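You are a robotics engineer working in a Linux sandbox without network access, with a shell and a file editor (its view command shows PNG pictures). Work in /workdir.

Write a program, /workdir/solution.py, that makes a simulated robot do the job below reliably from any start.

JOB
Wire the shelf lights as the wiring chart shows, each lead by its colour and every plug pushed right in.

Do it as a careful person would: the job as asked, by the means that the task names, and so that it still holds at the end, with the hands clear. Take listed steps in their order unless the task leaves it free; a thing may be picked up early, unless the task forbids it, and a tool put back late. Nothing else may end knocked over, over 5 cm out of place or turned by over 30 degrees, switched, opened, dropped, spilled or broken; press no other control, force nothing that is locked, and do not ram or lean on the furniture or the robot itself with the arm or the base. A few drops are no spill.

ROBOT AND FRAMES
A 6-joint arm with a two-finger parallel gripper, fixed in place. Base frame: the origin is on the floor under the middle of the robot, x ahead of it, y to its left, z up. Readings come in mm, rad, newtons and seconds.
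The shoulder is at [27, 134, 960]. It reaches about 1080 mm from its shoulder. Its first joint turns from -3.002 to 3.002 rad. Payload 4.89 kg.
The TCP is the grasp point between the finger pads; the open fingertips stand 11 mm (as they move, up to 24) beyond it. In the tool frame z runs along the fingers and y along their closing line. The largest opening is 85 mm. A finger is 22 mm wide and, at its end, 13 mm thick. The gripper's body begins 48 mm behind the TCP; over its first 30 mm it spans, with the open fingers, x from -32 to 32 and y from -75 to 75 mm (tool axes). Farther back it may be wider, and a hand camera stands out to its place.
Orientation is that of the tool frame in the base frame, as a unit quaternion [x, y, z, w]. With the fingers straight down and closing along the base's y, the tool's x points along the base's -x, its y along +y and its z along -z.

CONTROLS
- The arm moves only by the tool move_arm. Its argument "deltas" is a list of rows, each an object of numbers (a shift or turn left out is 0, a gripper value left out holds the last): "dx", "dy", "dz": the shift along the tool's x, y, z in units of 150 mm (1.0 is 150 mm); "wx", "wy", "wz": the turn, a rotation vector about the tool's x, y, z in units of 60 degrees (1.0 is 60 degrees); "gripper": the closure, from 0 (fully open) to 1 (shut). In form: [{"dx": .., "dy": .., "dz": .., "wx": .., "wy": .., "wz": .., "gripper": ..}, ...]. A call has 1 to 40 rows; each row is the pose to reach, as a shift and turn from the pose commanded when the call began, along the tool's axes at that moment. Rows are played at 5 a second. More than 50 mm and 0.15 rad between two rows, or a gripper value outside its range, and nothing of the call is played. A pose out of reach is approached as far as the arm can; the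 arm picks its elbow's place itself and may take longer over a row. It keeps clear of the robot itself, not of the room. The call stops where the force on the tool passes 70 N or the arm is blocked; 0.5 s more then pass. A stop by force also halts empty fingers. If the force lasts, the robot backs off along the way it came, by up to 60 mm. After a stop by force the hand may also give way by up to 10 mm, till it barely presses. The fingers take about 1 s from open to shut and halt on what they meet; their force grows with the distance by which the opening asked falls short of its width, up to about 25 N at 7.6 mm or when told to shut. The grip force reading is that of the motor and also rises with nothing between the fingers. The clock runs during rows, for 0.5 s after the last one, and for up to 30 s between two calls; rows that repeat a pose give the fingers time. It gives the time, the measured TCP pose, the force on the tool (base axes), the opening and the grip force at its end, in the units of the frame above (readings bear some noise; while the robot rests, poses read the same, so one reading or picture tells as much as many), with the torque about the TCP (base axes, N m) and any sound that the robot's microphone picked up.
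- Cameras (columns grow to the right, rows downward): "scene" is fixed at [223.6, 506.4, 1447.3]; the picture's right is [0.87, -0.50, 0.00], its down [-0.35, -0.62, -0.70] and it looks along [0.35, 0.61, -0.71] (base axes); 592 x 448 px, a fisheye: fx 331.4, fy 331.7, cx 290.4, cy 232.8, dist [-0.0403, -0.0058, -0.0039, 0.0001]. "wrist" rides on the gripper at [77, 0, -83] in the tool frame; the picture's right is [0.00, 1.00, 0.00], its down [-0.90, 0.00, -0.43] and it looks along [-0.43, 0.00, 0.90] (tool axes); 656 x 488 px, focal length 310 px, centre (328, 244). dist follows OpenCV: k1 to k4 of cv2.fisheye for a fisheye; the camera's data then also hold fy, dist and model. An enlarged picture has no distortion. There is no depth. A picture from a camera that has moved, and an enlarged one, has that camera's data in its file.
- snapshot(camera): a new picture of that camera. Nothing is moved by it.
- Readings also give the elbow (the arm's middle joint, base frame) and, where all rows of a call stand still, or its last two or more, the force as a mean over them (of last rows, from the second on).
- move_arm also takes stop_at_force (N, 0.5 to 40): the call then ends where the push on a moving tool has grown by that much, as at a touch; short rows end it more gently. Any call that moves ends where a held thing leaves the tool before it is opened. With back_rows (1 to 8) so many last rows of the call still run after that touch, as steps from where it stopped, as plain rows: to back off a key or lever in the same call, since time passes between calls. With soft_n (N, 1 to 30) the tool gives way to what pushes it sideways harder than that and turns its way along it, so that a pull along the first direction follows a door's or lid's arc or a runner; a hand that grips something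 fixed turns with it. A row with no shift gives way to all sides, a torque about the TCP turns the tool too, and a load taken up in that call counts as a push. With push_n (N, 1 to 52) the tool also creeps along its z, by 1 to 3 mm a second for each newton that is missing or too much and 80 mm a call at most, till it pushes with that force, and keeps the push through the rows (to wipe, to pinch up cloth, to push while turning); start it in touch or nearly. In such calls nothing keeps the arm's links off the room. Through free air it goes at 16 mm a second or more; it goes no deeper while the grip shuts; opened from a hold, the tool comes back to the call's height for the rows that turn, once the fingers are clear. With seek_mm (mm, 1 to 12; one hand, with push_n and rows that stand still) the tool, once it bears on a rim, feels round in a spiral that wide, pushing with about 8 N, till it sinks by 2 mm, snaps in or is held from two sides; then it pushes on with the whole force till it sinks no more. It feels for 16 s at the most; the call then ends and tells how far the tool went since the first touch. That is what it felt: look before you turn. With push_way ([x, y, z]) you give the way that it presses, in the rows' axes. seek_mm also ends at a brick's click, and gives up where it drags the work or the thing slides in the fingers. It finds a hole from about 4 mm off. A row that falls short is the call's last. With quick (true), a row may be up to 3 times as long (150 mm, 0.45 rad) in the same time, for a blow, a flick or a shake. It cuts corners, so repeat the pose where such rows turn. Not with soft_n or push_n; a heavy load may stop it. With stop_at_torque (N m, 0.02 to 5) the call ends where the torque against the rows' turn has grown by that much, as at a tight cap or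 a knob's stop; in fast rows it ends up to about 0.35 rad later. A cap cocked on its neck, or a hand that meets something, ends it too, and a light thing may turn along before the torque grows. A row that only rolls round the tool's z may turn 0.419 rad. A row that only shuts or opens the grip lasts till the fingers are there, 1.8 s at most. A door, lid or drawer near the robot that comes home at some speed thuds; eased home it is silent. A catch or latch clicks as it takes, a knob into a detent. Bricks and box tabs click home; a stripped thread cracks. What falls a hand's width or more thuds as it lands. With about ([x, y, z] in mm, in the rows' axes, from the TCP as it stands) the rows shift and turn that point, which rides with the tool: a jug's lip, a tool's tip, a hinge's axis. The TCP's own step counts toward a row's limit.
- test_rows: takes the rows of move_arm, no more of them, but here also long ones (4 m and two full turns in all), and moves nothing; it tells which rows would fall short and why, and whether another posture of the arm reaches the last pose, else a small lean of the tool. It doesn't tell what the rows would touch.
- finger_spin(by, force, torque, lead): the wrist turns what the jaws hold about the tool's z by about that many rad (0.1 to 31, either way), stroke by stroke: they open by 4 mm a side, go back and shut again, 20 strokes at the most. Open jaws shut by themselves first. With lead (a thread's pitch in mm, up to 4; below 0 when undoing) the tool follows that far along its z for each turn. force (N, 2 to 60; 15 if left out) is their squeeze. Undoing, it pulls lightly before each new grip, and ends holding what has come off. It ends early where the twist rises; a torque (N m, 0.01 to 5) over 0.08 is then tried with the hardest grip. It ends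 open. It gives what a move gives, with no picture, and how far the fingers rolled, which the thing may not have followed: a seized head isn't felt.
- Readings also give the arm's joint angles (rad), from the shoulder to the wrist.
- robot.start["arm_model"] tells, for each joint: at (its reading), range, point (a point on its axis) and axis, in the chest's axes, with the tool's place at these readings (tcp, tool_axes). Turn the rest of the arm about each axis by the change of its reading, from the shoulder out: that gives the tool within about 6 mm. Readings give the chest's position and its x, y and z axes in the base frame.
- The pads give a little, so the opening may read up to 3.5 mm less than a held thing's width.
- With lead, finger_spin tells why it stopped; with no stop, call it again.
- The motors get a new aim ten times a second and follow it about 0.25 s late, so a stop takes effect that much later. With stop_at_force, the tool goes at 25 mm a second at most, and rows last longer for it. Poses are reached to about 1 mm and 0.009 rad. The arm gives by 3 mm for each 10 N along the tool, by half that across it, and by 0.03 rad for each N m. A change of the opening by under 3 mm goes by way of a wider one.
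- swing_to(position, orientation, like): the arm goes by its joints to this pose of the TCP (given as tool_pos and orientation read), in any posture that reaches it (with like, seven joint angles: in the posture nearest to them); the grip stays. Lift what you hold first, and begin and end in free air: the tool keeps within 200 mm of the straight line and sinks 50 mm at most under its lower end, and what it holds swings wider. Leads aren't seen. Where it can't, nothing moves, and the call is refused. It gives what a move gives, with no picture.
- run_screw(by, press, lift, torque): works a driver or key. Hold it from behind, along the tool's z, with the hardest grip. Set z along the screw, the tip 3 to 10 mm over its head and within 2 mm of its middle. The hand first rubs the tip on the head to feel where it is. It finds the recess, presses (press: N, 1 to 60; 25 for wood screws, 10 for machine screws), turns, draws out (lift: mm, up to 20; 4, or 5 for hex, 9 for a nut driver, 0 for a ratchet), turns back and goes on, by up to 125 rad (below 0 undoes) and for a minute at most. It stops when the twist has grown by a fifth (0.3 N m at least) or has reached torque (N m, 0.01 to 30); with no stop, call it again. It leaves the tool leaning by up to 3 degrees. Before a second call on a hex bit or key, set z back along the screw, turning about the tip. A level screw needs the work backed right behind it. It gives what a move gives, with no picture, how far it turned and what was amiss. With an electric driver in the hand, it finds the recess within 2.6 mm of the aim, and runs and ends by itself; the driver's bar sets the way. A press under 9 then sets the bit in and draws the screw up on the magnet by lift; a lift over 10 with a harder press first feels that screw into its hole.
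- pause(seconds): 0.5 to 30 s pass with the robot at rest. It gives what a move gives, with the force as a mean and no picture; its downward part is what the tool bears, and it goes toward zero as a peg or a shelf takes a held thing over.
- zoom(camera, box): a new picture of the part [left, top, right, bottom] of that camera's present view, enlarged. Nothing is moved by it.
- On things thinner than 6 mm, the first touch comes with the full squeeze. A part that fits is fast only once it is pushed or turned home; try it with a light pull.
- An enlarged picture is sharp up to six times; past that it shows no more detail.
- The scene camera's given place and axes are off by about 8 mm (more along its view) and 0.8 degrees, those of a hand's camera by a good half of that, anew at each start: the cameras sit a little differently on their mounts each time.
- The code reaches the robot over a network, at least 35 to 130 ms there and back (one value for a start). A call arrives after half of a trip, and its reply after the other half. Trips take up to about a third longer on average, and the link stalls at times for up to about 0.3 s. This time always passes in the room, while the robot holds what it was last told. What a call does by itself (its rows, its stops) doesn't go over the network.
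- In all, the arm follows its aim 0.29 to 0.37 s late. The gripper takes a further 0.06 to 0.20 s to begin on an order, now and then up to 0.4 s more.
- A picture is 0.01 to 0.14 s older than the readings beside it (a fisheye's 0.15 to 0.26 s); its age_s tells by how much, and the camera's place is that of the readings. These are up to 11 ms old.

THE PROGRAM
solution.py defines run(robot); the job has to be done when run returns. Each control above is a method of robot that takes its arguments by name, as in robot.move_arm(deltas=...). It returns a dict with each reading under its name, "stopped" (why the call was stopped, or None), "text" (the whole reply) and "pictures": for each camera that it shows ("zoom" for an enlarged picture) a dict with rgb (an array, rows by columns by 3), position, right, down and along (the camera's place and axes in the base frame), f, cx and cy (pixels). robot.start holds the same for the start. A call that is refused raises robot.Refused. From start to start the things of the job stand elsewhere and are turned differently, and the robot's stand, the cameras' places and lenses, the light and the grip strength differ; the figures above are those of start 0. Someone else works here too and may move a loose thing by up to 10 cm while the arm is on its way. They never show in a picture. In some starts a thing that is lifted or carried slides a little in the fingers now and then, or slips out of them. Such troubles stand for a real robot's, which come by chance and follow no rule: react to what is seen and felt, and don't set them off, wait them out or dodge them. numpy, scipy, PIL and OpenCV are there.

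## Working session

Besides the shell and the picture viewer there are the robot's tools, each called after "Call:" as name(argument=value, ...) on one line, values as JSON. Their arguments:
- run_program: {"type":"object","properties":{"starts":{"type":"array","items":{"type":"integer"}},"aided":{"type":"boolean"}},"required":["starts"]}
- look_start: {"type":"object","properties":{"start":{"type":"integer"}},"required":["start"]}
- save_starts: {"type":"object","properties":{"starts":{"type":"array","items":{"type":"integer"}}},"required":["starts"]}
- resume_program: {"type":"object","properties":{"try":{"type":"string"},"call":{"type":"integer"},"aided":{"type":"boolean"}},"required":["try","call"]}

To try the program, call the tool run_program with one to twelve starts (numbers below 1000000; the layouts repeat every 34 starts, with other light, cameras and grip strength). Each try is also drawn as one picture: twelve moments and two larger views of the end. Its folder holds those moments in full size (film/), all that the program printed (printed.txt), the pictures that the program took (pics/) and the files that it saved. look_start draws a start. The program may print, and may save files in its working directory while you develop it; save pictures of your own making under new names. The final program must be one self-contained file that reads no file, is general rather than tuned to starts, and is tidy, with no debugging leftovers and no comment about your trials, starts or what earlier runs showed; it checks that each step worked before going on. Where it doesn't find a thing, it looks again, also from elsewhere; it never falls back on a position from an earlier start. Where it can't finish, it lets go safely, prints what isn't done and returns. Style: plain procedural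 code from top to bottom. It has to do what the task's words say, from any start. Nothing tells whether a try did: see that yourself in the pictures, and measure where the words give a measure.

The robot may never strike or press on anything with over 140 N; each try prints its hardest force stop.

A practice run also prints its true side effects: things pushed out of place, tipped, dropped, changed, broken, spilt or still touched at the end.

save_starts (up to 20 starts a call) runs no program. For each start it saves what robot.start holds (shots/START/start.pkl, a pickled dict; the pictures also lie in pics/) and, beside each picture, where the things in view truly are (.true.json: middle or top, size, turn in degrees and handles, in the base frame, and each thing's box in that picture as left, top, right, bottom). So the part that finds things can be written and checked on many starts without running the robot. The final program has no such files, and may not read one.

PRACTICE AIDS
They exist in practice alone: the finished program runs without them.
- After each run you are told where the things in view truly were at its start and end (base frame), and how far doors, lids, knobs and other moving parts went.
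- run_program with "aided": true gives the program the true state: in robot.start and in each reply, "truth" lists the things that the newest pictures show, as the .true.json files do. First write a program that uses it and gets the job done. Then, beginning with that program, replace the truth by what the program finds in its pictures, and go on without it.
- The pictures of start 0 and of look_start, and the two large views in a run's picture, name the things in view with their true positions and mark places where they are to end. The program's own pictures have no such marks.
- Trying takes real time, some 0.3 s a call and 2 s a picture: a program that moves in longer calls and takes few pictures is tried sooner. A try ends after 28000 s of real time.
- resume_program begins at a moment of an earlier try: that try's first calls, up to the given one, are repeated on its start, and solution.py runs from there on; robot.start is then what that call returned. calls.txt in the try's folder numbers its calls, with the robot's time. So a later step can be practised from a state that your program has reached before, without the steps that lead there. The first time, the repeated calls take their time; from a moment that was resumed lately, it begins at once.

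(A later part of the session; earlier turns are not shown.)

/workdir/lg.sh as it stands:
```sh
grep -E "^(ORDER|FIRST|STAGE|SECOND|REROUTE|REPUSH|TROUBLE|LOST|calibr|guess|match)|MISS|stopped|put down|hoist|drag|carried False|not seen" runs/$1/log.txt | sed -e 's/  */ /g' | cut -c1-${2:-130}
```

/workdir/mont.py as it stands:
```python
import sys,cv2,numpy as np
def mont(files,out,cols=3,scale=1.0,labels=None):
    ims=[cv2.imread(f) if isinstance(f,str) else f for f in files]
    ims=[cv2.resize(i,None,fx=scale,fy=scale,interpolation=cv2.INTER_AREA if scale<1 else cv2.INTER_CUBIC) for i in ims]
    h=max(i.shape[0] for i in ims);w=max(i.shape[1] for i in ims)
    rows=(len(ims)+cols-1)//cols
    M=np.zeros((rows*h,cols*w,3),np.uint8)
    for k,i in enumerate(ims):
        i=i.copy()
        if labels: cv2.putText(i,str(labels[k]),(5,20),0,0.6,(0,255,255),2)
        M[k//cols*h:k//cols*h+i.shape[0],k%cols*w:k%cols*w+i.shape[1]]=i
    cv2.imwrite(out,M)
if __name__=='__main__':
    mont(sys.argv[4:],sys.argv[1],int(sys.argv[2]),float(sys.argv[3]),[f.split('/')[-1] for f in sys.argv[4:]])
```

Call:
run_program(starts=[2,3,5,7,8,9,10,13,14,17,22,30])

```text
start 2: the program ran to its end; ended at 715 s after 346 calls; force stops 0; side effects: none; picture: runs/014_start2/film.png
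truly, at the start (base frame, mm): red lead middle [619.0, 124.0, 743.0]; red plug middle [640.0, 251.0, 747.0], turned -47.0 degrees; red plug middle [749.0, 134.0, 747.0], turned -47.0 degrees; black lead middle [723.0, -109.0, 740.0]; black plug middle [757.0, 6.0, 747.0], turned -49.0 degrees; black plug middle [843.0, -94.0, 747.0], turned -49.0 degrees; blue lead middle [367.0, 381.0, 743.0]; blue plug middle [451.0, 452.0, 747.0], turned -20.0 degrees; yellow lead middle [456.0, 215.0, 743.0]; yellow plug middle [434.0, 312.0, 747.0], turned -11.0 degrees; yellow plug middle [513.0, 297.0, 747.0], turned -11.0 degrees; green lead middle [581.0, 77.0, 745.0]; green plug middle [608.0, 179.0, 748.0], turned -33.0 degrees; green plug middle [672.0, 111.0, 748.0], turned -44.0 degrees
truly, at the end (base frame, mm): red lead middle [496.0, 346.0, 763.0]; black lead middle [538.0, 303.0, 776.0]; blue lead middle [571.0, 267.0, 778.0]; blue plug middle [698.0, 268.0, 784.0], turned -45.0 degrees; yellow lead middle [685.0, 155.0, 769.0]; yellow plug middle [724.0, 241.0, 784.0], turned -45.0 degrees; yellow plug middle [771.0, 195.0, 784.0], turned -45.0 degrees; green lead middle [799.0, 41.0, 769.0]; green plug middle [838.0, 127.0, 784.0], turned -45.0 degrees; green plug middle [884.0, 82.0, 784.0], turned -45.0 degrees; wiring chart middle [874.0, 464.0, 953.0], turned -45.0 degrees
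10 13 [] [] 2 1

start 3: the program ran to its end; ended at 735 s after 349 calls; force stops 0; side effects: none; picture: runs/014_start3/film.png
truly, at the start (base frame, mm): red lead middle [373.0, 490.0, 743.0]; red plug middle [256.0, 547.0, 747.0], turned 26.0 degrees; red plug middle [400.0, 617.0, 747.0], turned 26.0 degrees; black lead middle [679.0, 448.0, 742.0]; black plug middle [591.0, 531.0, 747.0], turned 14.0 degrees; black plug middle [720.0, 562.0, 747.0], turned 14.0 degrees; blue lead middle [-78.0, 574.0, 743.0]; blue plug middle [-106.0, 681.0, 747.0], turned -15.0 degrees; blue plug middle [0.0, 651.0, 747.0], turned -15.0 degrees; yellow lead middle [166.0, 482.0, 743.0]; yellow plug middle [101.0, 556.0, 747.0], turned 18.0 degrees; yellow plug middle [177.0, 580.0, 747.0], turned 18.0 degrees; green lead middle [516.0, 554.0, 743.0]; green plug middle [451.0, 628.0, 747.0], turned 18.0 degrees; green plug middle [527.0, 653.0, 747.0], turned 18.0 degrees
truly, at the end (base frame, mm): red lead middle [157.0, 596.0, 761.0]; black lead middle [209.0, 596.0, 765.0]; blue lead middle [273.0, 595.0, 763.0]; blue plug middle [190.0, 682.0, 784.0], turned 0.0 degrees; blue plug middle [354.0, 682.0, 784.0], turned 0.0 degrees; yellow lead middle [424.0, 596.0, 763.0]; yellow plug middle [392.0, 683.0, 784.0], turned 0.0 degrees; yellow plug middle [457.0, 683.0, 784.0], turned 0.0 degrees; green lead middle [586.0, 594.0, 769.0]; green plug middle [553.0, 683.0, 784.0], turned 0.0 degrees; green plug middle [617.0, 683.0, 784.0], turned 0.0 degrees; wiring chart middle [340.0, 947.0, 953.0], turned 0.0 degrees
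10 13 [] [] 2 1

start 5: the program ran to its end; ended at 914 s after 474 calls; force stops 0; side effects: none; picture: runs/014_start5/film.png
truly, at the start (base frame, mm): red lead middle [290.0, 465.0, 743.0]; red plug middle [285.0, 593.0, 747.0], turned -35.0 degrees; red plug middle [416.0, 502.0, 747.0], turned -36.0 degrees; black lead middle [711.0, 438.0, 743.0]; black plug middle [654.0, 544.0, 747.0], turned -5.0 degrees; black plug middle [785.0, 533.0, 747.0], turned -5.0 degrees; blue lead middle [13.0, 428.0, 743.0]; blue plug middle [-21.0, 533.0, 747.0], turned -12.0 degrees; blue plug middle [87.0, 510.0, 747.0], turned -12.0 degrees; yellow lead middle [318.0, 392.0, 743.0]; yellow plug middle [260.0, 472.0, 748.0], turned 12.0 degrees; yellow plug middle [336.0, 490.0, 748.0], turned 13.0 degrees; green lead middle [427.0, 489.0, 743.0]; green plug middle [410.0, 586.0, 747.0], turned -14.0 degrees; green plug middle [488.0, 567.0, 747.0], turned -14.0 degrees; wiring chart middle [393.0, 890.0, 953.0], turned 1.0 degrees
truly, at the end (base frame, mm): red lead middle [206.0, 547.0, 758.0]; red plug middle [85.0, 633.0, 784.0], turned 0.0 degrees; red plug middle [328.0, 633.0, 784.0], turned 0.0 degrees; black lead middle [267.0, 545.0, 779.0]; black plug middle [366.0, 635.0, 784.0], turned -180.0 degrees; black plug middle [153.0, 635.0, 784.0], turned 0.0 degrees; blue lead middle [323.0, 544.0, 766.0]; blue plug middle [240.0, 632.0, 784.0], turned 0.0 degrees; blue plug middle [404.0, 632.0, 784.0], turned 0.0 degrees; yellow lead middle [475.0, 546.0, 762.0]; yellow plug middle [442.0, 633.0, 784.0], turned 0.0 degrees; yellow plug middle [507.0, 633.0, 784.0], turned 0.0 degrees; green lead middle [636.0, 544.0, 769.0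]; green plug middle [603.0, 633.0, 784.0], turned 0.0 degrees; green plug middle [667.0, 633.0, 784.0], turned 0.0 degrees; wiring chart middle [393.0, 890.0, 953.0], turned 1.0 degrees
10 23 [] [] 12 1

start 7: the program ran to its end; ended at 577 s after 295 calls; force stops 0; side effects: none; picture: runs/014_start7/film.png
truly, at the start (base frame, mm): red lead middle [329.0, 553.0, 744.0]; red plug middle [240.0, 645.0, 747.0], turned 8.0 degrees; red plug middle [397.0, 666.0, 747.0], turned 4.0 degrees; black lead middle [621.0, 529.0, 743.0]; black plug middle [601.0, 647.0, 747.0], turned -24.0 degrees; black plug middle [722.0, 594.0, 747.0], turned -24.0 degrees; blue lead middle [-56.0, 584.0, 743.0]; blue plug middle [-96.0, 686.0, 747.0], turned -8.0 degrees; blue plug middle [12.0, 670.0, 747.0], turned -8.0 degrees; yellow lead middle [115.0, 531.0, 743.0]; yellow plug middle [110.0, 630.0, 747.0], turned -21.0 degrees; yellow plug middle [185.0, 602.0, 747.0], turned -21.0 degrees; green lead middle [408.0, 561.0, 743.0]; green plug middle [357.0, 646.0, 747.0], turned 7.0 degrees; green plug middle [437.0, 656.0, 747.0], turned 7.0 degrees; bottle cap middle [-238.0, 640.0, 910.0], turned -105.0 degrees
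truly, at the end (base frame, mm): red lead middle [164.0, 646.0, 756.0]; red plug middle [35.0, 733.0, 784.0], turned 0.0 degrees; red plug middle [278.0, 732.0, 782.0], turned 0.0 degrees; black lead middle [218.0, 645.0, 776.0]; black plug middle [316.0, 735.0, 784.0], turned 179.0 degrees; black plug middle [103.0, 735.0, 784.0], turned 0.0 degrees; blue lead middle [273.0, 644.0, 766.0]; blue plug middle [190.0, 732.0, 784.0], turned 0.0 degrees; blue plug middle [354.0, 732.0, 784.0], turned 0.0 degrees; yellow lead middle [422.0, 644.0, 767.0]; yellow plug middle [392.0, 732.0, 784.0], turned -1.0 degrees; yellow plug middle [457.0, 733.0, 784.0], turned 0.0 degrees; green lead middle [572.0, 647.0, 765.0]; green plug middle [553.0, 733.0, 784.0], turned -1.0 degrees; green plug middle [616.0, 732.0, 784.0], turned -2.0 degrees; wiring chart middle [340.0, 997.0, 953.0], turned 0.0 degrees
10 10 [] [] 0 0

start 8: the program ran to its end; ended at 568 s after 300 calls; force stops 0; side effects: none; picture: runs/014_start8/film.png
truly, at the start (base frame, mm): red lead middle [442.0, 643.0, 743.0]; red plug middle [376.0, 754.0, 747.0], turned -7.0 degrees; red plug middle [534.0, 734.0, 747.0], turned -7.0 degrees; black lead middle [644.0, 562.0, 743.0]; black plug middle [543.0, 628.0, 747.0], turned 23.0 degrees; black plug middle [664.0, 681.0, 747.0], turned 24.0 degrees; blue lead middle [-2.0, 574.0, 743.0]; blue plug middle [-15.0, 683.0, 747.0], turned -23.0 degrees; blue plug middle [86.0, 640.0, 747.0], turned -23.0 degrees; yellow lead middle [187.0, 595.0, 743.0]; yellow plug middle [176.0, 693.0, 747.0], turned -17.0 degrees; yellow plug middle [252.0, 670.0, 747.0], turned -17.0 degrees; green lead middle [430.0, 584.0, 745.0];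 green plug middle [420.0, 683.0, 748.0], turned -18.0 degrees; green plug middle [495.0, 656.0, 748.0], turned -17.0 degrees
truly, at the end (base frame, mm): red lead middle [206.0, 695.0, 763.0]; red plug middle [85.0, 783.0, 784.0], turned 0.0 degrees; red plug middle [328.0, 783.0, 784.0], turned 0.0 degrees; black lead middle [258.0, 696.0, 769.0]; black plug middle [153.0, 785.0, 784.0], turned 0.0 degrees; black plug middle [366.0, 785.0, 784.0], turned 0.0 degrees; blue lead middle [323.0, 694.0, 766.0]; blue plug middle [240.0, 782.0, 784.0], turned 0.0 degrees; blue plug middle [404.0, 782.0, 784.0], turned 0.0 degrees; yellow lead middle [475.0, 694.0, 768.0]; yellow plug middle [442.0, 783.0, 784.0], turned 0.0 degrees; yellow plug middle [507.0, 783.0, 784.0], turned 0.0 degrees; green lead middle [636.0, 694.0, 769.0]; green plug middle [603.0, 783.0, 784.0], turned 0.0 degrees; green plug middle [667.0, 783.0, 784.0], turned 0.0 degrees; wiring chart middle [390.0, 1047.0, 953.0], turned 0.0 degrees
10 10 [] [] 0 0

start 9: the program ran to its end; ended at 579 s after 301 calls; force stops 0; side effects: none; picture: runs/014_start9/film.png
truly, at the start (base frame, mm): red lead middle [376.0, 627.0, 743.0]; red plug middle [292.0, 726.0, 747.0], turned 2.0 degrees; red plug middle [452.0, 732.0, 747.0], turned 2.0 degrees; black lead middle [625.0, 552.0, 744.0]; black plug middle [541.0, 640.0, 748.0], turned 11.0 degrees; black plug middle [672.0, 664.0, 747.0], turned 10.0 degrees; blue lead middle [-1.0, 605.0, 743.0]; blue plug middle [-36.0, 710.0, 747.0], turned -11.0 degrees; blue plug middle [72.0, 688.0, 747.0], turned -11.0 degrees; yellow lead middle [215.0, 589.0, 743.0]; yellow plug middle [155.0, 668.0, 747.0], turned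 13.0 degrees; yellow plug middle [233.0, 686.0, 747.0], turned 13.0 degrees; green lead middle [557.0, 601.0, 743.0]; green plug middle [582.0, 697.0, 747.0], turned 9.0 degrees
truly, at the end (base frame, mm): red lead middle [206.0, 696.0, 761.0]; black lead middle [259.0, 697.0, 766.0]; blue lead middle [323.0, 695.0, 762.0]; yellow lead middle [473.0, 695.0, 765.0]; yellow plug middle [507.0, 783.0, 784.0], turned 0.0 degrees; green lead middle [635.0, 696.0, 762.0]; green plug middle [603.0, 783.0, 784.0], turned 0.0 degrees; green plug middle [667.0, 783.0, 784.0], turned 0.0 degrees; wiring chart middle [397.0, 1035.0, 953.0], turned 0.0 degrees
10 10 [] [] 0 0

start 10: the program ran to its end; ended at 572 s after 302 calls; force stops 0; side effects: none; picture: runs/014_start10/film.png
truly, at the start (base frame, mm): red lead middle [379.0, 527.0, 743.0]; red plug middle [327.0, 647.0, 747.0], turned -14.0 degrees; red plug middle [482.0, 606.0, 747.0], turned -14.0 degrees; black lead middle [763.0, 470.0, 743.0]; black plug middle [706.0, 576.0, 747.0], turned -5.0 degrees; blue lead middle [91.0, 477.0, 743.0]; blue plug middle [71.0, 585.0, 747.0], turned -19.0 degrees; blue plug middle [174.0, 549.0, 747.0], turned -19.0 degrees; yellow lead middle [326.0, 470.0, 744.0]; yellow plug middle [287.0, 572.0, 747.0], turned 4.0 degrees; yellow plug middle [384.0, 547.0, 748.0], turned -9.0 degrees; green lead middle [636.0, 561.0, 743.0]; green plug middle [599.0, 653.0, 747.0], turned -1.0 degrees; green plug middle [679.0, 651.0, 747.0], turned -1.0 degrees; bottle cap middle [-138.0, 590.0, 910.0], turned -105.0 degrees; pomelo tea bottle middle [-138.0, 590.0, 827.0], turned -105.0 degrees
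truly, at the end (base frame, mm): red lead middle [257.0, 596.0, 762.0]; black lead middle [309.0, 596.0, 766.0]; blue lead middle [373.0, 595.0, 764.0]; blue plug middle [454.0, 682.0, 784.0], turned 0.0 degrees; yellow lead middle [523.0, 595.0, 764.0]; yellow plug middle [492.0, 683.0, 784.0], turned 0.0 degrees; yellow plug middle [557.0, 683.0, 784.0], turned 0.0 degrees; green lead middle [685.0, 594.0, 768.0]; green plug middle [653.0, 683.0, 784.0], turned 0.0 degrees; green plug middle [717.0, 683.0, 784.0], turned 0.0 degrees; wiring chart middle [430.0, 939.0, 953.0], turned 0.0 degrees
10 10 [] [] 0 0

start 13: the program ran to its end; ended at 690 s after 329 calls; force stops 0; side effects: none; picture: runs/014_start13/film.png
truly, at the start (base frame, mm): red lead middle [658.0, 262.0, 743.0]; red plug middle [668.0, 392.0, 747.0], turned -43.0 degrees; red plug middle [787.0, 284.0, 747.0], turned -42.0 degrees; black lead middle [850.0, 6.0, 743.0]; black plug middle [903.0, 115.0, 747.0], turned -59.0 degrees; black plug middle [971.0, 1.0, 747.0], turned -59.0 degrees; blue lead middle [378.0, 387.0, 741.0]; blue plug middle [389.0, 496.0, 747.0], turned -36.0 degrees; blue plug middle [478.0, 431.0, 747.0], turned -36.0 degrees; yellow lead middle [547.0, 223.0, 741.0]; yellow plug middle [529.0, 320.0, 747.0], turned -13.0 degrees; yellow plug middle [607.0, 302.0, 747.0], turned -13.0 degrees; green lead middle [630.0, 168.0, 743.0]; green plug middle [685.0, 251.0, 748.0], turned -57.0 degrees; green plug middle [728.0, 184.0, 747.0], turned -57.0 degrees
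truly, at the end (base frame, mm): red lead middle [583.0, 409.0, 762.0]; red plug middle [543.0, 563.0, 784.0], turned -43.0 degrees; red plug middle [715.0, 392.0, 784.0], turned -44.0 degrees; black lead middle [609.0, 374.0, 774.0]; black plug middle [743.0, 367.0, 784.0], turned 135.0 degrees; black plug middle [592.0, 518.0, 784.0], turned -45.0 degrees; blue lead middle [648.0, 333.0, 766.0]; blue plug middle [652.0, 454.0, 784.0], turned -45.0 degrees; blue plug middle [768.0, 338.0, 784.0], turned -45.0 degrees; yellow lead middle [751.0, 234.0, 770.0]; yellow plug middle [841.0, 266.0, 784.0], turned -44.0 degrees; yellow plug middle [795.0, 312.0, 784.0], turned 135.0 degrees; green lead middle [863.0, 123.0, 762.0]; green plug middle [909.0, 198.0, 784.0], turned -45.0 degrees; green plug middle [954.0, 152.0, 784.0], turned -45.0 degrees; wiring chart middle [937.0, 534.0, 953.0], turned -45.0 degrees
10 11 [] [] 0 1

start 14: the program ran to its end; ended at 738 s after 345 calls; force stops 0; side effects: none; picture: runs/014_start14/film.png
truly, at the start (base frame, mm): red lead middle [315.0, 530.0, 743.0]; red plug middle [253.0, 644.0, 747.0], turned -10.0 degrees; red plug middle [411.0, 618.0, 747.0], turned -10.0 degrees; black lead middle [670.0, 501.0, 743.0]; black plug middle [614.0, 608.0, 747.0], turned -6.0 degrees; black plug middle [746.0, 595.0, 747.0], turned -6.0 degrees; blue lead middle [-2.0, 482.0, 743.0]; blue plug middle [-52.0, 580.0, 747.0], turned -3.0 degrees; blue plug middle [58.0, 575.0, 747.0], turned -3.0 degrees; yellow lead middle [173.0, 546.0, 743.0]; yellow plug middle [108.0, 620.0, 747.0], turned 18.0 degrees; yellow plug middle [184.0, 645.0, 747.0], turned 18.0 degrees; green lead middle [411.0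, 449.0, 743.0]; green plug middle [357.0, 531.0, 747.0], turned 10.0 degrees; green plug middle [435.0, 545.0, 747.0], turned 10.0 degrees
truly, at the end (base frame, mm): red lead middle [156.0, 596.0, 763.0]; red plug middle [35.0, 683.0, 784.0], turned 0.0 degrees; red plug middle [278.0, 683.0, 784.0], turned 0.0 degrees; black lead middle [216.0, 595.0, 774.0]; black plug middle [316.0, 685.0, 784.0], turned 180.0 degrees; black plug middle [103.0, 685.0, 784.0], turned 0.0 degrees; blue lead middle [265.0, 593.0, 777.0]; blue plug middle [354.0, 682.0, 784.0], turned 0.0 degrees; blue plug middle [190.0, 682.0, 784.0], turned 180.0 degrees; yellow lead middle [423.0, 595.0, 764.0]; yellow plug middle [392.0, 683.0, 784.0], turned 0.0 degrees; yellow plug middle [457.0, 683.0, 784.0], turned 0.0 degrees; green lead middle [583.0, 596.0, 763.0]; green plug middle [553.0, 683.0, 784.0], turned 0.0 degrees; green plug middle [617.0, 683.0, 784.0], turned 0.0 degrees; wiring chart middle [342.0, 935.0, 953.0], turned 0.0 degrees
10 13 [] [] 2 1

start 17: the program ran to its end; ended at 990 s after 476 calls; force stops 0; side effects: none; picture: runs/014_start17/film.png
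truly, at the start (base frame, mm): red lead middle [320.0, 611.0, 743.0]; red plug middle [283.0, 735.0, 747.0], turned -21.0 degrees; red plug middle [432.0, 677.0, 747.0], turned -21.0 degrees; black lead middle [720.0, 613.0, 743.0]; black plug middle [628.0, 691.0, 747.0], turned 17.0 degrees; black plug middle [755.0, 729.0, 747.0], turned 17.0 degrees; blue lead middle [45.0, 609.0, 743.0]; blue plug middle [-1.0, 709.0, 747.0], turned -5.0 degrees; blue plug middle [109.0, 699.0, 747.0], turned -5.0 degrees; yellow lead middle [172.0, 610.0, 743.0]; yellow plug middle [154.0, 708.0, 747.0], turned -13.0 degrees; yellow plug middle [232.0, 689.0, 747.0], turned -13.0 degrees; green lead middle [501.0, 574.0, 743.0]; green plug middle [476.0, 669.0, 747.0], turned -9.0 degrees; green plug middle [555.0, 656.0, 747.0], turned -9.0 degrees
truly, at the end (base frame, mm): red lead middle [207.0, 697.0, 760.0]; red plug middle [85.0, 783.0, 784.0], turned 0.0 degrees; red plug middle [328.0, 783.0, 784.0], turned 0.0 degrees; black lead middle [260.0, 697.0, 764.0]; black plug middle [153.0, 785.0, 784.0], turned 0.0 degrees; black plug middle [366.0, 785.0, 784.0], turned 0.0 degrees; blue lead middle [318.0, 695.0, 767.0]; blue plug middle [404.0, 782.0, 784.0], turned 0.0 degrees; blue plug middle [240.0, 783.0, 784.0], turned -180.0 degrees; yellow lead middle [478.0, 645.0, 759.0]; yellow plug middle [358.0, 601.0, 750.0], turned 155.0 degrees; yellow plug middle [507.0, 783.0, 784.0], turned 0.0 degrees; green lead middle [384.0, 598.0, 743.0]; wiring chart middle [390.0, 1047.0, 953.0], turned 0.0 degrees
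7 27 [] [] 17 2

start 22: the program ran to its end; ended at 675 s after 328 calls; force stops 0; side effects: none; picture: runs/014_start22/film.png
truly, at the start (base frame, mm): red lead middle [488.0, 566.0, 744.0]; red plug middle [436.0, 686.0, 747.0], turned -16.0 degrees; red plug middle [591.0, 643.0, 747.0], turned -12.0 degrees; black lead middle [731.0, 574.0, 743.0]; black plug middle [711.0, 693.0, 747.0], turned -23.0 degrees; black plug middle [832.0, 640.0, 747.0], turned -23.0 degrees; blue lead middle [69.0, 497.0, 742.0]; blue plug middle [43.0, 604.0, 747.0], turned -17.0 degrees; blue plug middle [149.0, 572.0, 747.0], turned -17.0 degrees; yellow lead middle [253.0, 569.0, 743.0]; yellow plug middle [212.0, 659.0, 747.0], turned 1.0 degrees; yellow plug middle [292.0, 660.0, 747.0], turned 1.0 degrees; green lead middle [594.0, 585.0, 743.0]; green plug middle [551.0, 674.0, 747.0], turned 2.0 degrees; green plug middle [632.0, 677.0, 747.0], turned 2.0 degrees; bottle cap middle [-138.0, 640.0, 910.0], turned -105.0 degrees
truly, at the end (base frame, mm): red lead middle [261.0, 647.0, 758.0]; red plug middle [135.0, 733.0, 784.0], turned 0.0 degrees; red plug middle [378.0, 733.0, 784.0], turned 0.0 degrees; black lead middle [309.0, 648.0, 764.0]; black plug middle [203.0, 735.0, 784.0], turned 0.0 degrees; black plug middle [416.0, 735.0, 784.0], turned 0.0 degrees; blue lead middle [372.0, 644.0, 766.0]; blue plug middle [290.0, 732.0, 784.0], turned 0.0 degrees; blue plug middle [454.0, 732.0, 784.0], turned 0.0 degrees; yellow lead middle [524.0, 644.0, 768.0]; yellow plug middle [492.0, 733.0, 784.0], turned 0.0 degrees; yellow plug middle [557.0, 733.0, 784.0], turned 0.0 degrees; green lead middle [686.0, 646.0, 763.0];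 green plug middle [653.0, 733.0, 784.0], turned 0.0 degrees; green plug middle [717.0, 733.0, 784.0], turned 0.0 degrees; wiring chart middle [440.0, 997.0, 953.0], turned 0.0 degrees
10 11 [] [] 0 1

start 30: the program ran to its end; ended at 698 s after 347 calls; force stops 0; side effects: none; picture: runs/014_start30/film.png
truly, at the start (base frame, mm): red lead middle [361.0, 602.0, 743.0]; red plug middle [294.0, 713.0, 747.0], turned -7.0 degrees; red plug middle [453.0, 694.0, 747.0], turned -7.0 degrees; black lead middle [748.0, 628.0, 743.0]; black plug middle [639.0, 679.0, 747.0], turned 32.0 degrees; black plug middle [751.0, 748.0, 747.0], turned 32.0 degrees; blue lead middle [68.0, 575.0, 743.0]; blue plug middle [-17.0, 644.0, 747.0], turned 21.0 degrees; blue plug middle [86.0, 684.0, 747.0], turned 21.0 degrees; yellow lead middle [214.0, 601.0, 743.0]; yellow plug middle [168.0, 688.0, 747.0], turned 5.0 degrees; yellow plug middle [247.0, 695.0, 747.0], turned 5.0 degrees; green lead middle [555.0, 651.0, 743.0]; green plug middle [501.0, 734.0, 747.0], turned 9.0 degrees; green plug middle [580.0, 747.0, 747.0], turned 9.0 degrees; bottle cap middle [-188.0, 690.0, 910.0], turned -105.0 degrees
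truly, at the end (base frame, mm): red lead middle [207.0, 697.0, 760.0]; red plug middle [85.0, 783.0, 784.0], turned 0.0 degrees; red plug middle [328.0, 783.0, 784.0], turned 0.0 degrees; black lead middle [259.0, 698.0, 763.0]; black plug middle [153.0, 785.0, 784.0], turned 0.0 degrees; black plug middle [366.0, 785.0, 784.0], turned 0.0 degrees; blue lead middle [314.0, 693.0, 775.0]; blue plug middle [404.0, 782.0, 784.0], turned 0.0 degrees; blue plug middle [240.0, 782.0, 784.0], turned -180.0 degrees; yellow lead middle [473.0, 695.0, 763.0]; yellow plug middle [442.0, 783.0, 784.0], turned 0.0 degrees; yellow plug middle [507.0, 783.0, 784.0], turned 0.0 degrees; green lead middle [636.0, 694.0, 768.0]; green plug middle [603.0, 783.0, 784.0], turned 0.0 degrees; green plug middle [667.0, 783.0, 784.0], turned 0.0 degrees; wiring chart middle [390.0, 1047.0, 953.0], turned 0.0 degrees
10 13 [] [] 2 1
```

```bash
cd /workdir && sh lg.sh 014_start17 140 | tail -n +4; cat mm.py; python mm.py 014_start17 1 16 2 0.9
```

```text
ORDER ('yellow', 'red', 'blue', 'black', 'green') [0.0, 1.0, 2.3, 0.0, 1.0] 46.00
FIRST yellow [ 146.93 -108.29 8.3 ] bar A IN
 drag [[147.0, -108.0, 150.0, -13.0], [247.0, -125.0, 150.0, 0.0], [422.0, -125.0, 150.0, 0.0]] tail -> [ 254.08 -143.52] 0.00
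SECOND yellow [ 287.67 -155.43 8.3 ] driver LIGHTS 108.70
ORDER ('red', 'blue', 'black', 'green') [1.0, 2.3, 0.0, 1.0] 154.10
FIRST red [197.36 -63.24 8.3 ] sign IN
 drag [[198.0, -62.0, 150.0, -21.0], [98.0, -125.0, 150.0, 0.0], [0.0, -125.0, 150.0, 0.0]] tail -> [ 247.8 -136.92] 0.00
SECOND red [ 246.83 -127.75 8.3 ] driver SIGN 211.10
ORDER ('blue', 'black', 'green') [0.0, 0.0, 1.0] 255.20
FIRST blue [-84.75 -88.77 8.3 ] driver PRICE
 hoist (np.float64(110.0), np.float64(-170.0))
SECOND blue [ 139.99 -179.47 8.3 ] price display DATA 335.70
ORDER ('black', 'green') [0.0, 1.0] 379.60
FIRST black [ 543.11 -108.31 8.3 ] sensor OUT
 drag [[544.0, -108.0, 150.0, 16.0], [444.0, -125.0, 150.0, 0.0], [92.0, -125.0, 150.0, 0.0]] tail -> [ 311.63 -150.51] 17.78
SECOND black [ 371.87 -178.6 8.3 ] driver SENSOR 448.70
 down stopped [-0.15 0.52 10.04] [-0.2 -1.5 2.6] stopped in row 4: the force on the tool changed by as much as was asked; the commanded pose
 MISS (np.float64(-101.4366275158968), 25.0)
SECOND black [ 371.9 -178.69 8.3 ] driver SENSOR 470.90
 down stopped [ 0.51 0.56 10.64] [-0.3 -0.8 2.6] stopped in row 4: the force on the tool changed by as much as was asked; the commanded pose
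 MISS (np.float64(-101.43715257258353), 25.0)
SECOND black [ 370.46 -180.08 8.3 ] driver SENSOR 492.40
REROUTE black sensor OUT
 hoist (np.float64(300.0), np.float64(-165.0))
SECOND black [ 287.72 -171.54 8.3 ] driver SENSOR 577.10
ORDER ('green',) [np.float64(11.0)] 622.20
FIRST green [ 367.33 -144.91 8.3 ] bar B IN
 MISS (np.float64(-30.756297270580223), 25.0)
ORDER ('green',) [np.float64(11.3)] 635.10
FIRST green [ 351.81 -125.94 8.3 ] bar A OUT
 MISS (np.float64(-64.24384104640419), 25.0)
ORDER ('green',) [np.float64(14.0)] 649.30
FIRST green [ 367.33 -144.81 8.3 ] bar B IN
 MISS (np.float64(-30.7300217651764), 25.0)
ORDER ('green',) [np.float64(14.3)] 663.10
FIRST green [ 351.94 -125.88 8.3 ] bar A OUT
 MISS (np.float64(-64.30606539467668), 25.0)
ORDER ('green',) [np.float64(17.0)] 676.90
FIRST green [ 367.32 -144.63 8.3 ] bar B IN
 down stopped [0.08 0.94 9.73] [0.7 0.2 2.3] stopped in row 4: the force on the tool changed by as much as was asked; the commanded pose now
 MISS (np.float64(-30.757210778696017), 25.0)
ORDER ('green',) [np.float64(17.3)] 696.70
FIRST green [ 349.33 -124.98 8.3 ] bar A OUT
 down stopped [-0.15 0.79 9.33] [-0.2 -0.2 3. ] stopped in row 4: the force on the tool changed by as much as was asked; the commanded pose 
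 MISS (np.float64(-63.85935540173664), 25.0)
ORDER ('green',) [np.float64(20.0)] 716.50
FIRST green [ 365.45 -142.82 8.3 ] bar B IN
 down stopped [0.3 0.08 8.63] [0.6 0. 2.1] stopped in row 4: the force on the tool changed by as much as was asked; the commanded pose now l
 MISS (np.float64(-30.847813183244586), 25.0)
ORDER ('green',) [np.float64(20.3)] 736.40
FIRST green [ 350.06 -125.5 8.3 ] bar A OUT
 down stopped [-0.56 0.31 9.83] [-0.5 -0.4 2.5] stopped in row 4: the force on the tool changed by as much as was asked; the commanded pose 
 MISS (np.float64(-64.78721035236863), 25.0)
ORDER ('green',) [np.float64(23.0)] 756.70
FIRST green [ 365.55 -143.39 8.3 ] bar B IN
 down stopped [-0.34 0.57 9.13] [-0.7 -0.1 1.4] stopped in row 4: the force on the tool changed by as much as was asked; the commanded pose 
 MISS (np.float64(-31.60846086702743), 25.0)
ORDER ('green',) [np.float64(23.3)] 776.30
FIRST green [ 348.71 -123.15 8.3 ] bar A OUT
 down stopped [0.36 0.98 9.83] [0. 0. 1.7] stopped in row 4: the force on the tool changed by as much as was asked; the commanded pose now l
 MISS (np.float64(-63.07837705704493), 25.0)
ORDER ('green',) [np.float64(26.0)] 796.00
FIRST green [ 373.22 -144.28 8.3 ] bar B IN
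 down stopped [-0.16 0.62 7.63] [1.2 0.8 2.5] stopped in row 4: the force on the tool changed by as much as was asked; the commanded pose no
 MISS (np.float64(-36.30361815069523), 25.0)
ORDER ('green',) [np.float64(26.3)] 816.00
FIRST green [ 349.71 -121.42 8.3 ] bar A OUT
 down stopped [0.62 1.26 7.63] [-0.1 -0.9 1.5] stopped in row 4: the force on the tool changed by as much as was asked; the commanded pose n
 MISS (np.float64(-62.72281003826094), 25.0)
ORDER ('green',) [np.float64(28.0)] 835.60
FIRST green [ 374.46 -147.22 8.3 ] bar B IN
 down stopped [1.32 0.72 3.93] [-0.1 0.2 1.1] stopped in row 4: the force on the tool changed by as much as was asked; the commanded pose no
 MISS (np.float64(-35.450075576080344), 25.0)
ORDER ('green',) [np.float64(14.3)] 855.30
FIRST green [ 347.48 -109.64 8.3 ] bar A OUT
 MISS (np.float64(-55.54945304410178), 25.0)
ORDER ('green',) [np.float64(14.3)] 869.10
FIRST green [ 345.89 -108.04 8.3 ] bar A OUT
 MISS (np.float64(-55.6309236488931), 25.0)
ORDER ('green',) [np.float64(17.3)] 882.50
FIRST green [ 345.66 -108.32 8.3 ] bar A OUT
 drag [[347.0, -109.0, 150.0, -55.0], [447.0, -125.0, 150.0, 0.0], [618.0, -125.0, 150.0, 0.0]] tail -> [ 448.64 -155.24] 75.95
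 carried False stopped in row 6: the force on the tool changed by as much as was asked; the commanded pose now lies on the row's line, as fa
 put down at 315.00 -150.00
 carried False stopped in row 5: the force on the tool changed by as much as was asked; the commanded pose now lies on the row's line, as fa
LOST from driver LIGHTS 0.00
SECOND yellow [ 291.25 -101.87 8.3 ] driver LIGHTS 917.40
REROUTE yellow bar A IN
 hoist (np.float64(250.0), np.float64(-180.0))
import sys,glob
from mont import mont
# usage: mm.py run a b [cols scale]
r=sys.argv[1]; a=int(sys.argv[2]); b=int(sys.argv[3])
cols=int(sys.argv[4]) if len(sys.argv)>4 else 3; sc=float(sys.argv[5]) if len(sys.argv)>5 else 0.7
fs=[f for f in sorted(glob.glob(f'runs/{r}/map*.jpg')) if a<=int(f[-6:-4])<=b]
mont(fs,'v/a.jpg',cols,sc,[f[-6:-4] for f in fs])
```

View /workdir/v/a.jpg

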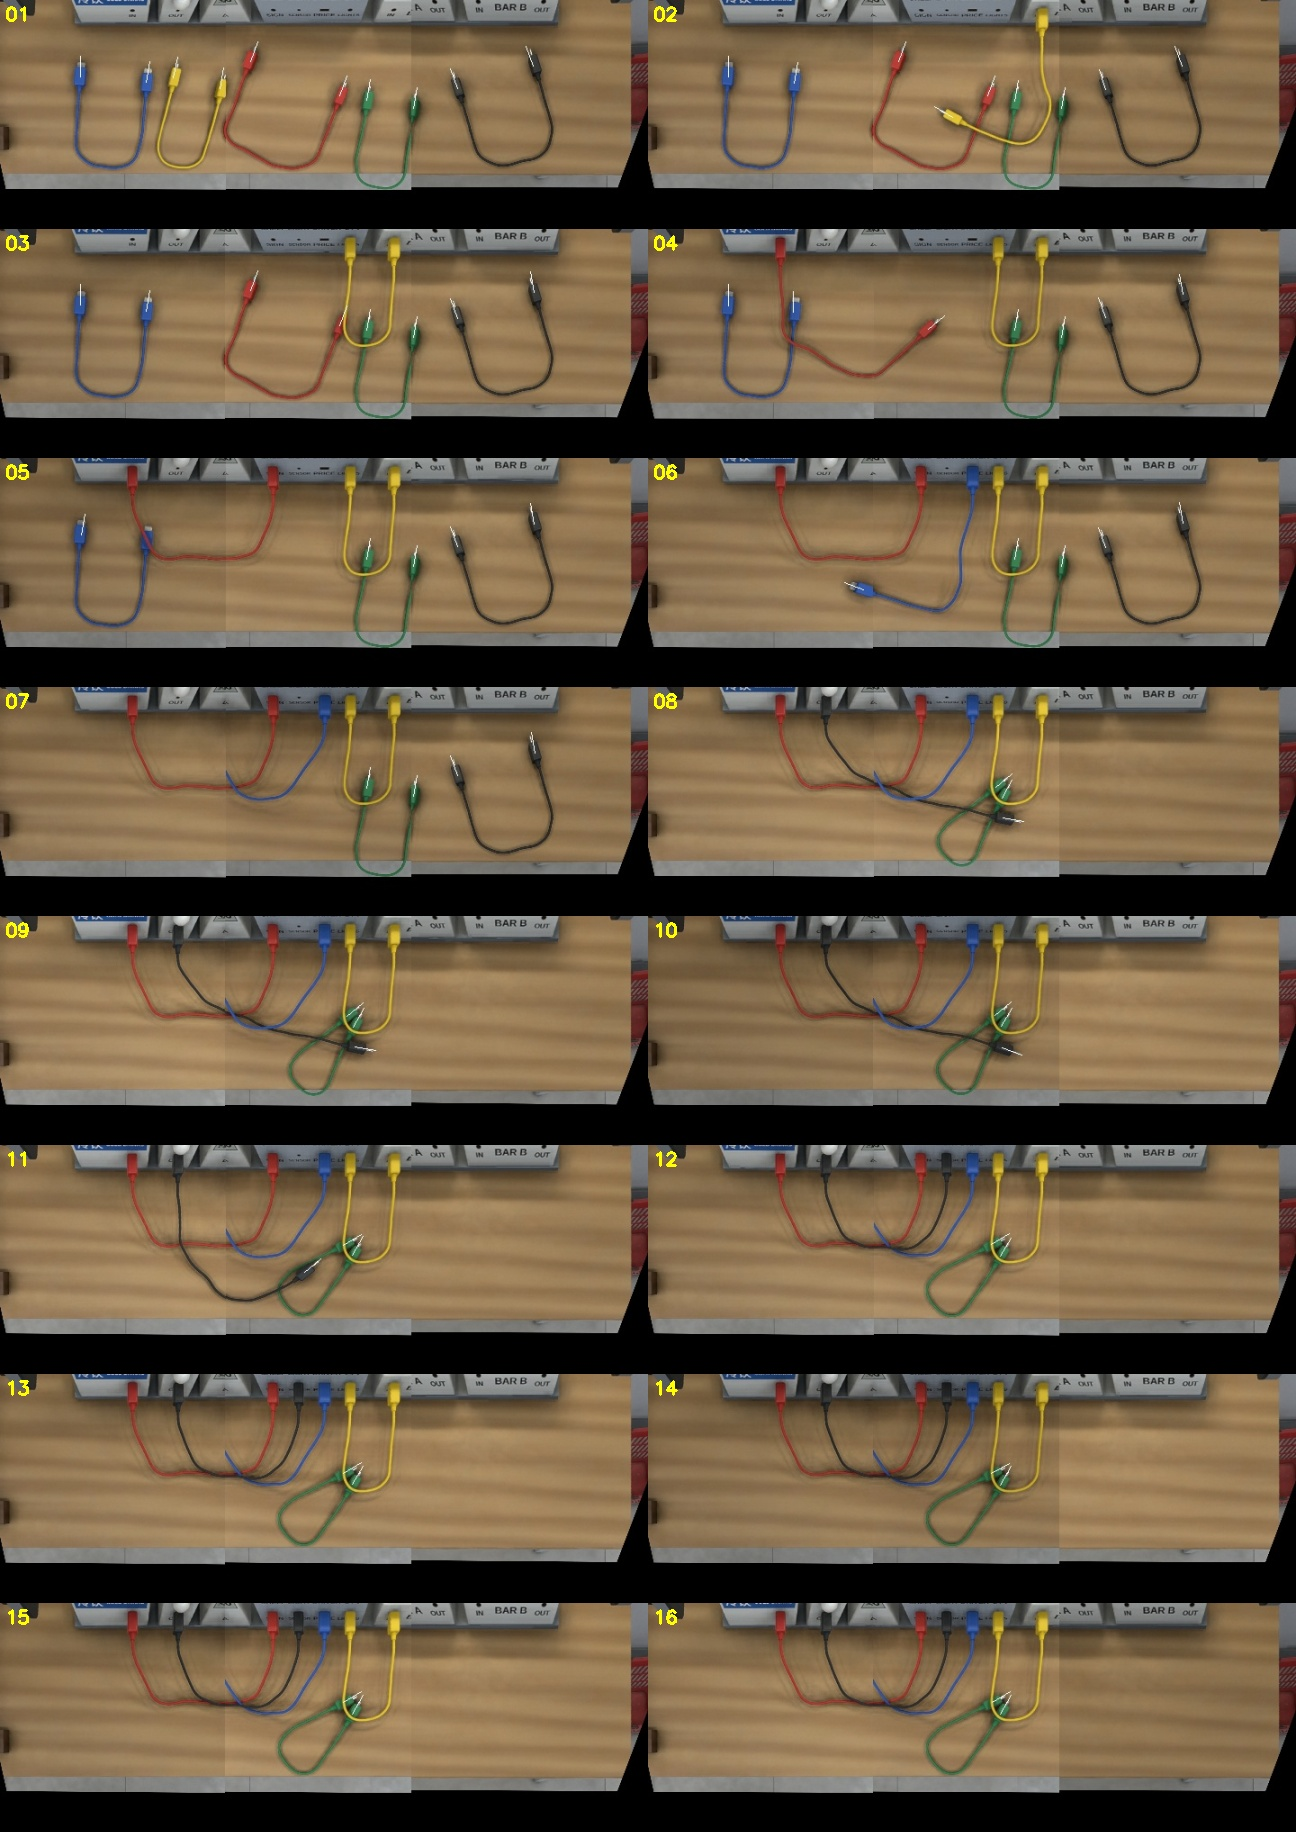

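```bash
cd /workdir && sh lg.sh 014_start5 110 | tail -n +4 | grep -v ORDER | cut -c1-100; python mm.py 014_start5 1 24 3 0.62
```

```text
FIRST red [198.93 -54.51 8.3 ] sign IN
 drag [[200.0, -54.0, 150.0, -35.0], [100.0, -125.0, 150.0, 0.0], [75.0, -125.0, 150.0, 0.0]] tail -
SECOND red [ 319.57 -148.13 8.3 ] driver SIGN 101.30
FIRST green [402.94 -80.28 8.3 ] bar B IN
SECOND green [ 424.54 -126.77 8.3 ] bar A OUT 193.50
FIRST yellow [ 194.07 -110.4 8.3 ] bar A IN
 down stopped [1.17 0.33 7.73] [0.2 0.1 0.5] stopped in row 4: the force on the tool changed by as m
 MISS (np.float64(-9.641050607994819), 25.0)
FIRST yellow [ 179.27 -109.31 8.3 ] bar A IN
 down stopped [-0.53 0.62 11.46] [-0.2 -0.6 0.5] stopped in row 3: the force on the tool changed by 
 MISS (np.float64(-3.0167100585329902), 25.0)
FIRST yellow [196.6 -94.02 8.3 ] bar A IN
 down stopped [0.95 1.05 9.7 ] [-0.3 -0.6 1.5] stopped in row 3: the force on the tool changed by as
 MISS (np.float64(-7.297133208896203), 25.0)
FIRST yellow [196.49 -93.82 8.3 ] bar A IN
 down stopped [0.87 0.31 9.74] [0.2 0.1 1.8] stopped in row 3: the force on the tool changed by as m
 MISS (np.float64(-7.375633853919143), 25.0)
FIRST yellow [ 177.26 -108.69 8.3 ] bar A IN
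 down stopped [-0.31 0.56 4.56] [ 0.4 -0.2 0.3] stopped in row 4: the force on the tool changed by a
 MISS (np.float64(-3.8925884978759284), 25.0)
FIRST blue [ 1.44 -136.66 8.3 ] driver PRICE
 drag [[2.0, -137.0, 150.0, -12.0], [102.0, -125.0, 150.0, 0.0], [419.0, -125.0, 150.0, 0.0]] tail -
SECOND blue [ 174.97 -183.99 8.3 ] price display DATA 408.10
FIRST yellow [ 173.07 -109.65 8.3 ] bar A IN
 down stopped [ 1.16 -0.05 11.76] [-0.5 0.2 0.2] stopped in row 3: the force on the tool changed by 
 MISS (np.float64(10.865654203873037), 25.0)
FIRST yellow [ 194.72 -103.07 8.3 ] bar A IN
 down stopped [ 0.93 0.05 10.66] [ 0.5 -0.5 2.6] stopped in row 3: the force on the tool changed by 
 MISS (np.float64(32.83358948790146), 25.0)
FIRST yellow [ 173.19 -106.44 8.3 ] bar A IN
 down stopped [-0.32 0.92 10.66] [-0.1 -0.1 0.6] stopped in row 3: the force on the tool changed by 
 MISS (np.float64(34.01248147013167), 25.0)
FIRST yellow [ 192.23 -102.16 8.3 ] bar A IN
 down stopped [0.02 0.65 9.26] [ 0.3 -0.7 1.7] stopped in row 3: the force on the tool changed by as
 MISS (np.float64(35.321220695872505), 25.0)
FIRST yellow [ 171.32 -103.12 8.3 ] bar A IN
 down stopped [-0.29 0.33 8.86] [0.4 0.8 2.3] stopped in row 3: the force on the tool changed by as 
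 MISS (np.float64(36.37806905712082), 25.0)
FIRST yellow [ 192.12 -103.83 8.3 ] bar A IN
 down stopped [ 0.11 -0.21 9.16] [0.8 0.1 2.8] stopped in row 4: the force on the tool changed by as
 MISS (np.float64(36.563382395301275), 25.0)
FIRST yellow [ 170.76 -103.33 8.3 ] bar A IN
 down stopped [-0.84 -0.8 6.66] [ 0.8 -0.7 3.2] stopped in row 4: the force on the tool changed by a
 MISS (np.float64(37.47106632035528), 25.0)
FIRST yellow [167.99 -99.14 8.3 ] bar A IN
 down stopped [-0.41 0.07 1.46] [ 0.5 -0.1 1.7] stopped in row 4: the force on the tool changed by a
 drag [[191.0, -103.0, 150.0, 39.0], [291.0, -125.0, 150.0, 0.0], [497.0, -125.0, 150.0, 0.0]] tail 
SECOND yellow [ 273.88 -114.97 8.3 ] driver LIGHTS 652.20
REROUTE yellow bar A IN
 hoist (np.float64(270.0), np.float64(-195.0))
SECOND yellow [ 290.04 -187.56 8.3 ] driver LIGHTS 728.10
FIRST black [ 701.94 -115.48 8.3 ] sensor OUT
 drag [[700.0, -117.0, 150.0, -4.0], [600.0, -125.0, 150.0, 0.0], [92.0, -125.0, 150.0, 0.0]] tail -
SECOND black [ 260.34 -151.21 8.3 ] driver SENSOR 848.10
```

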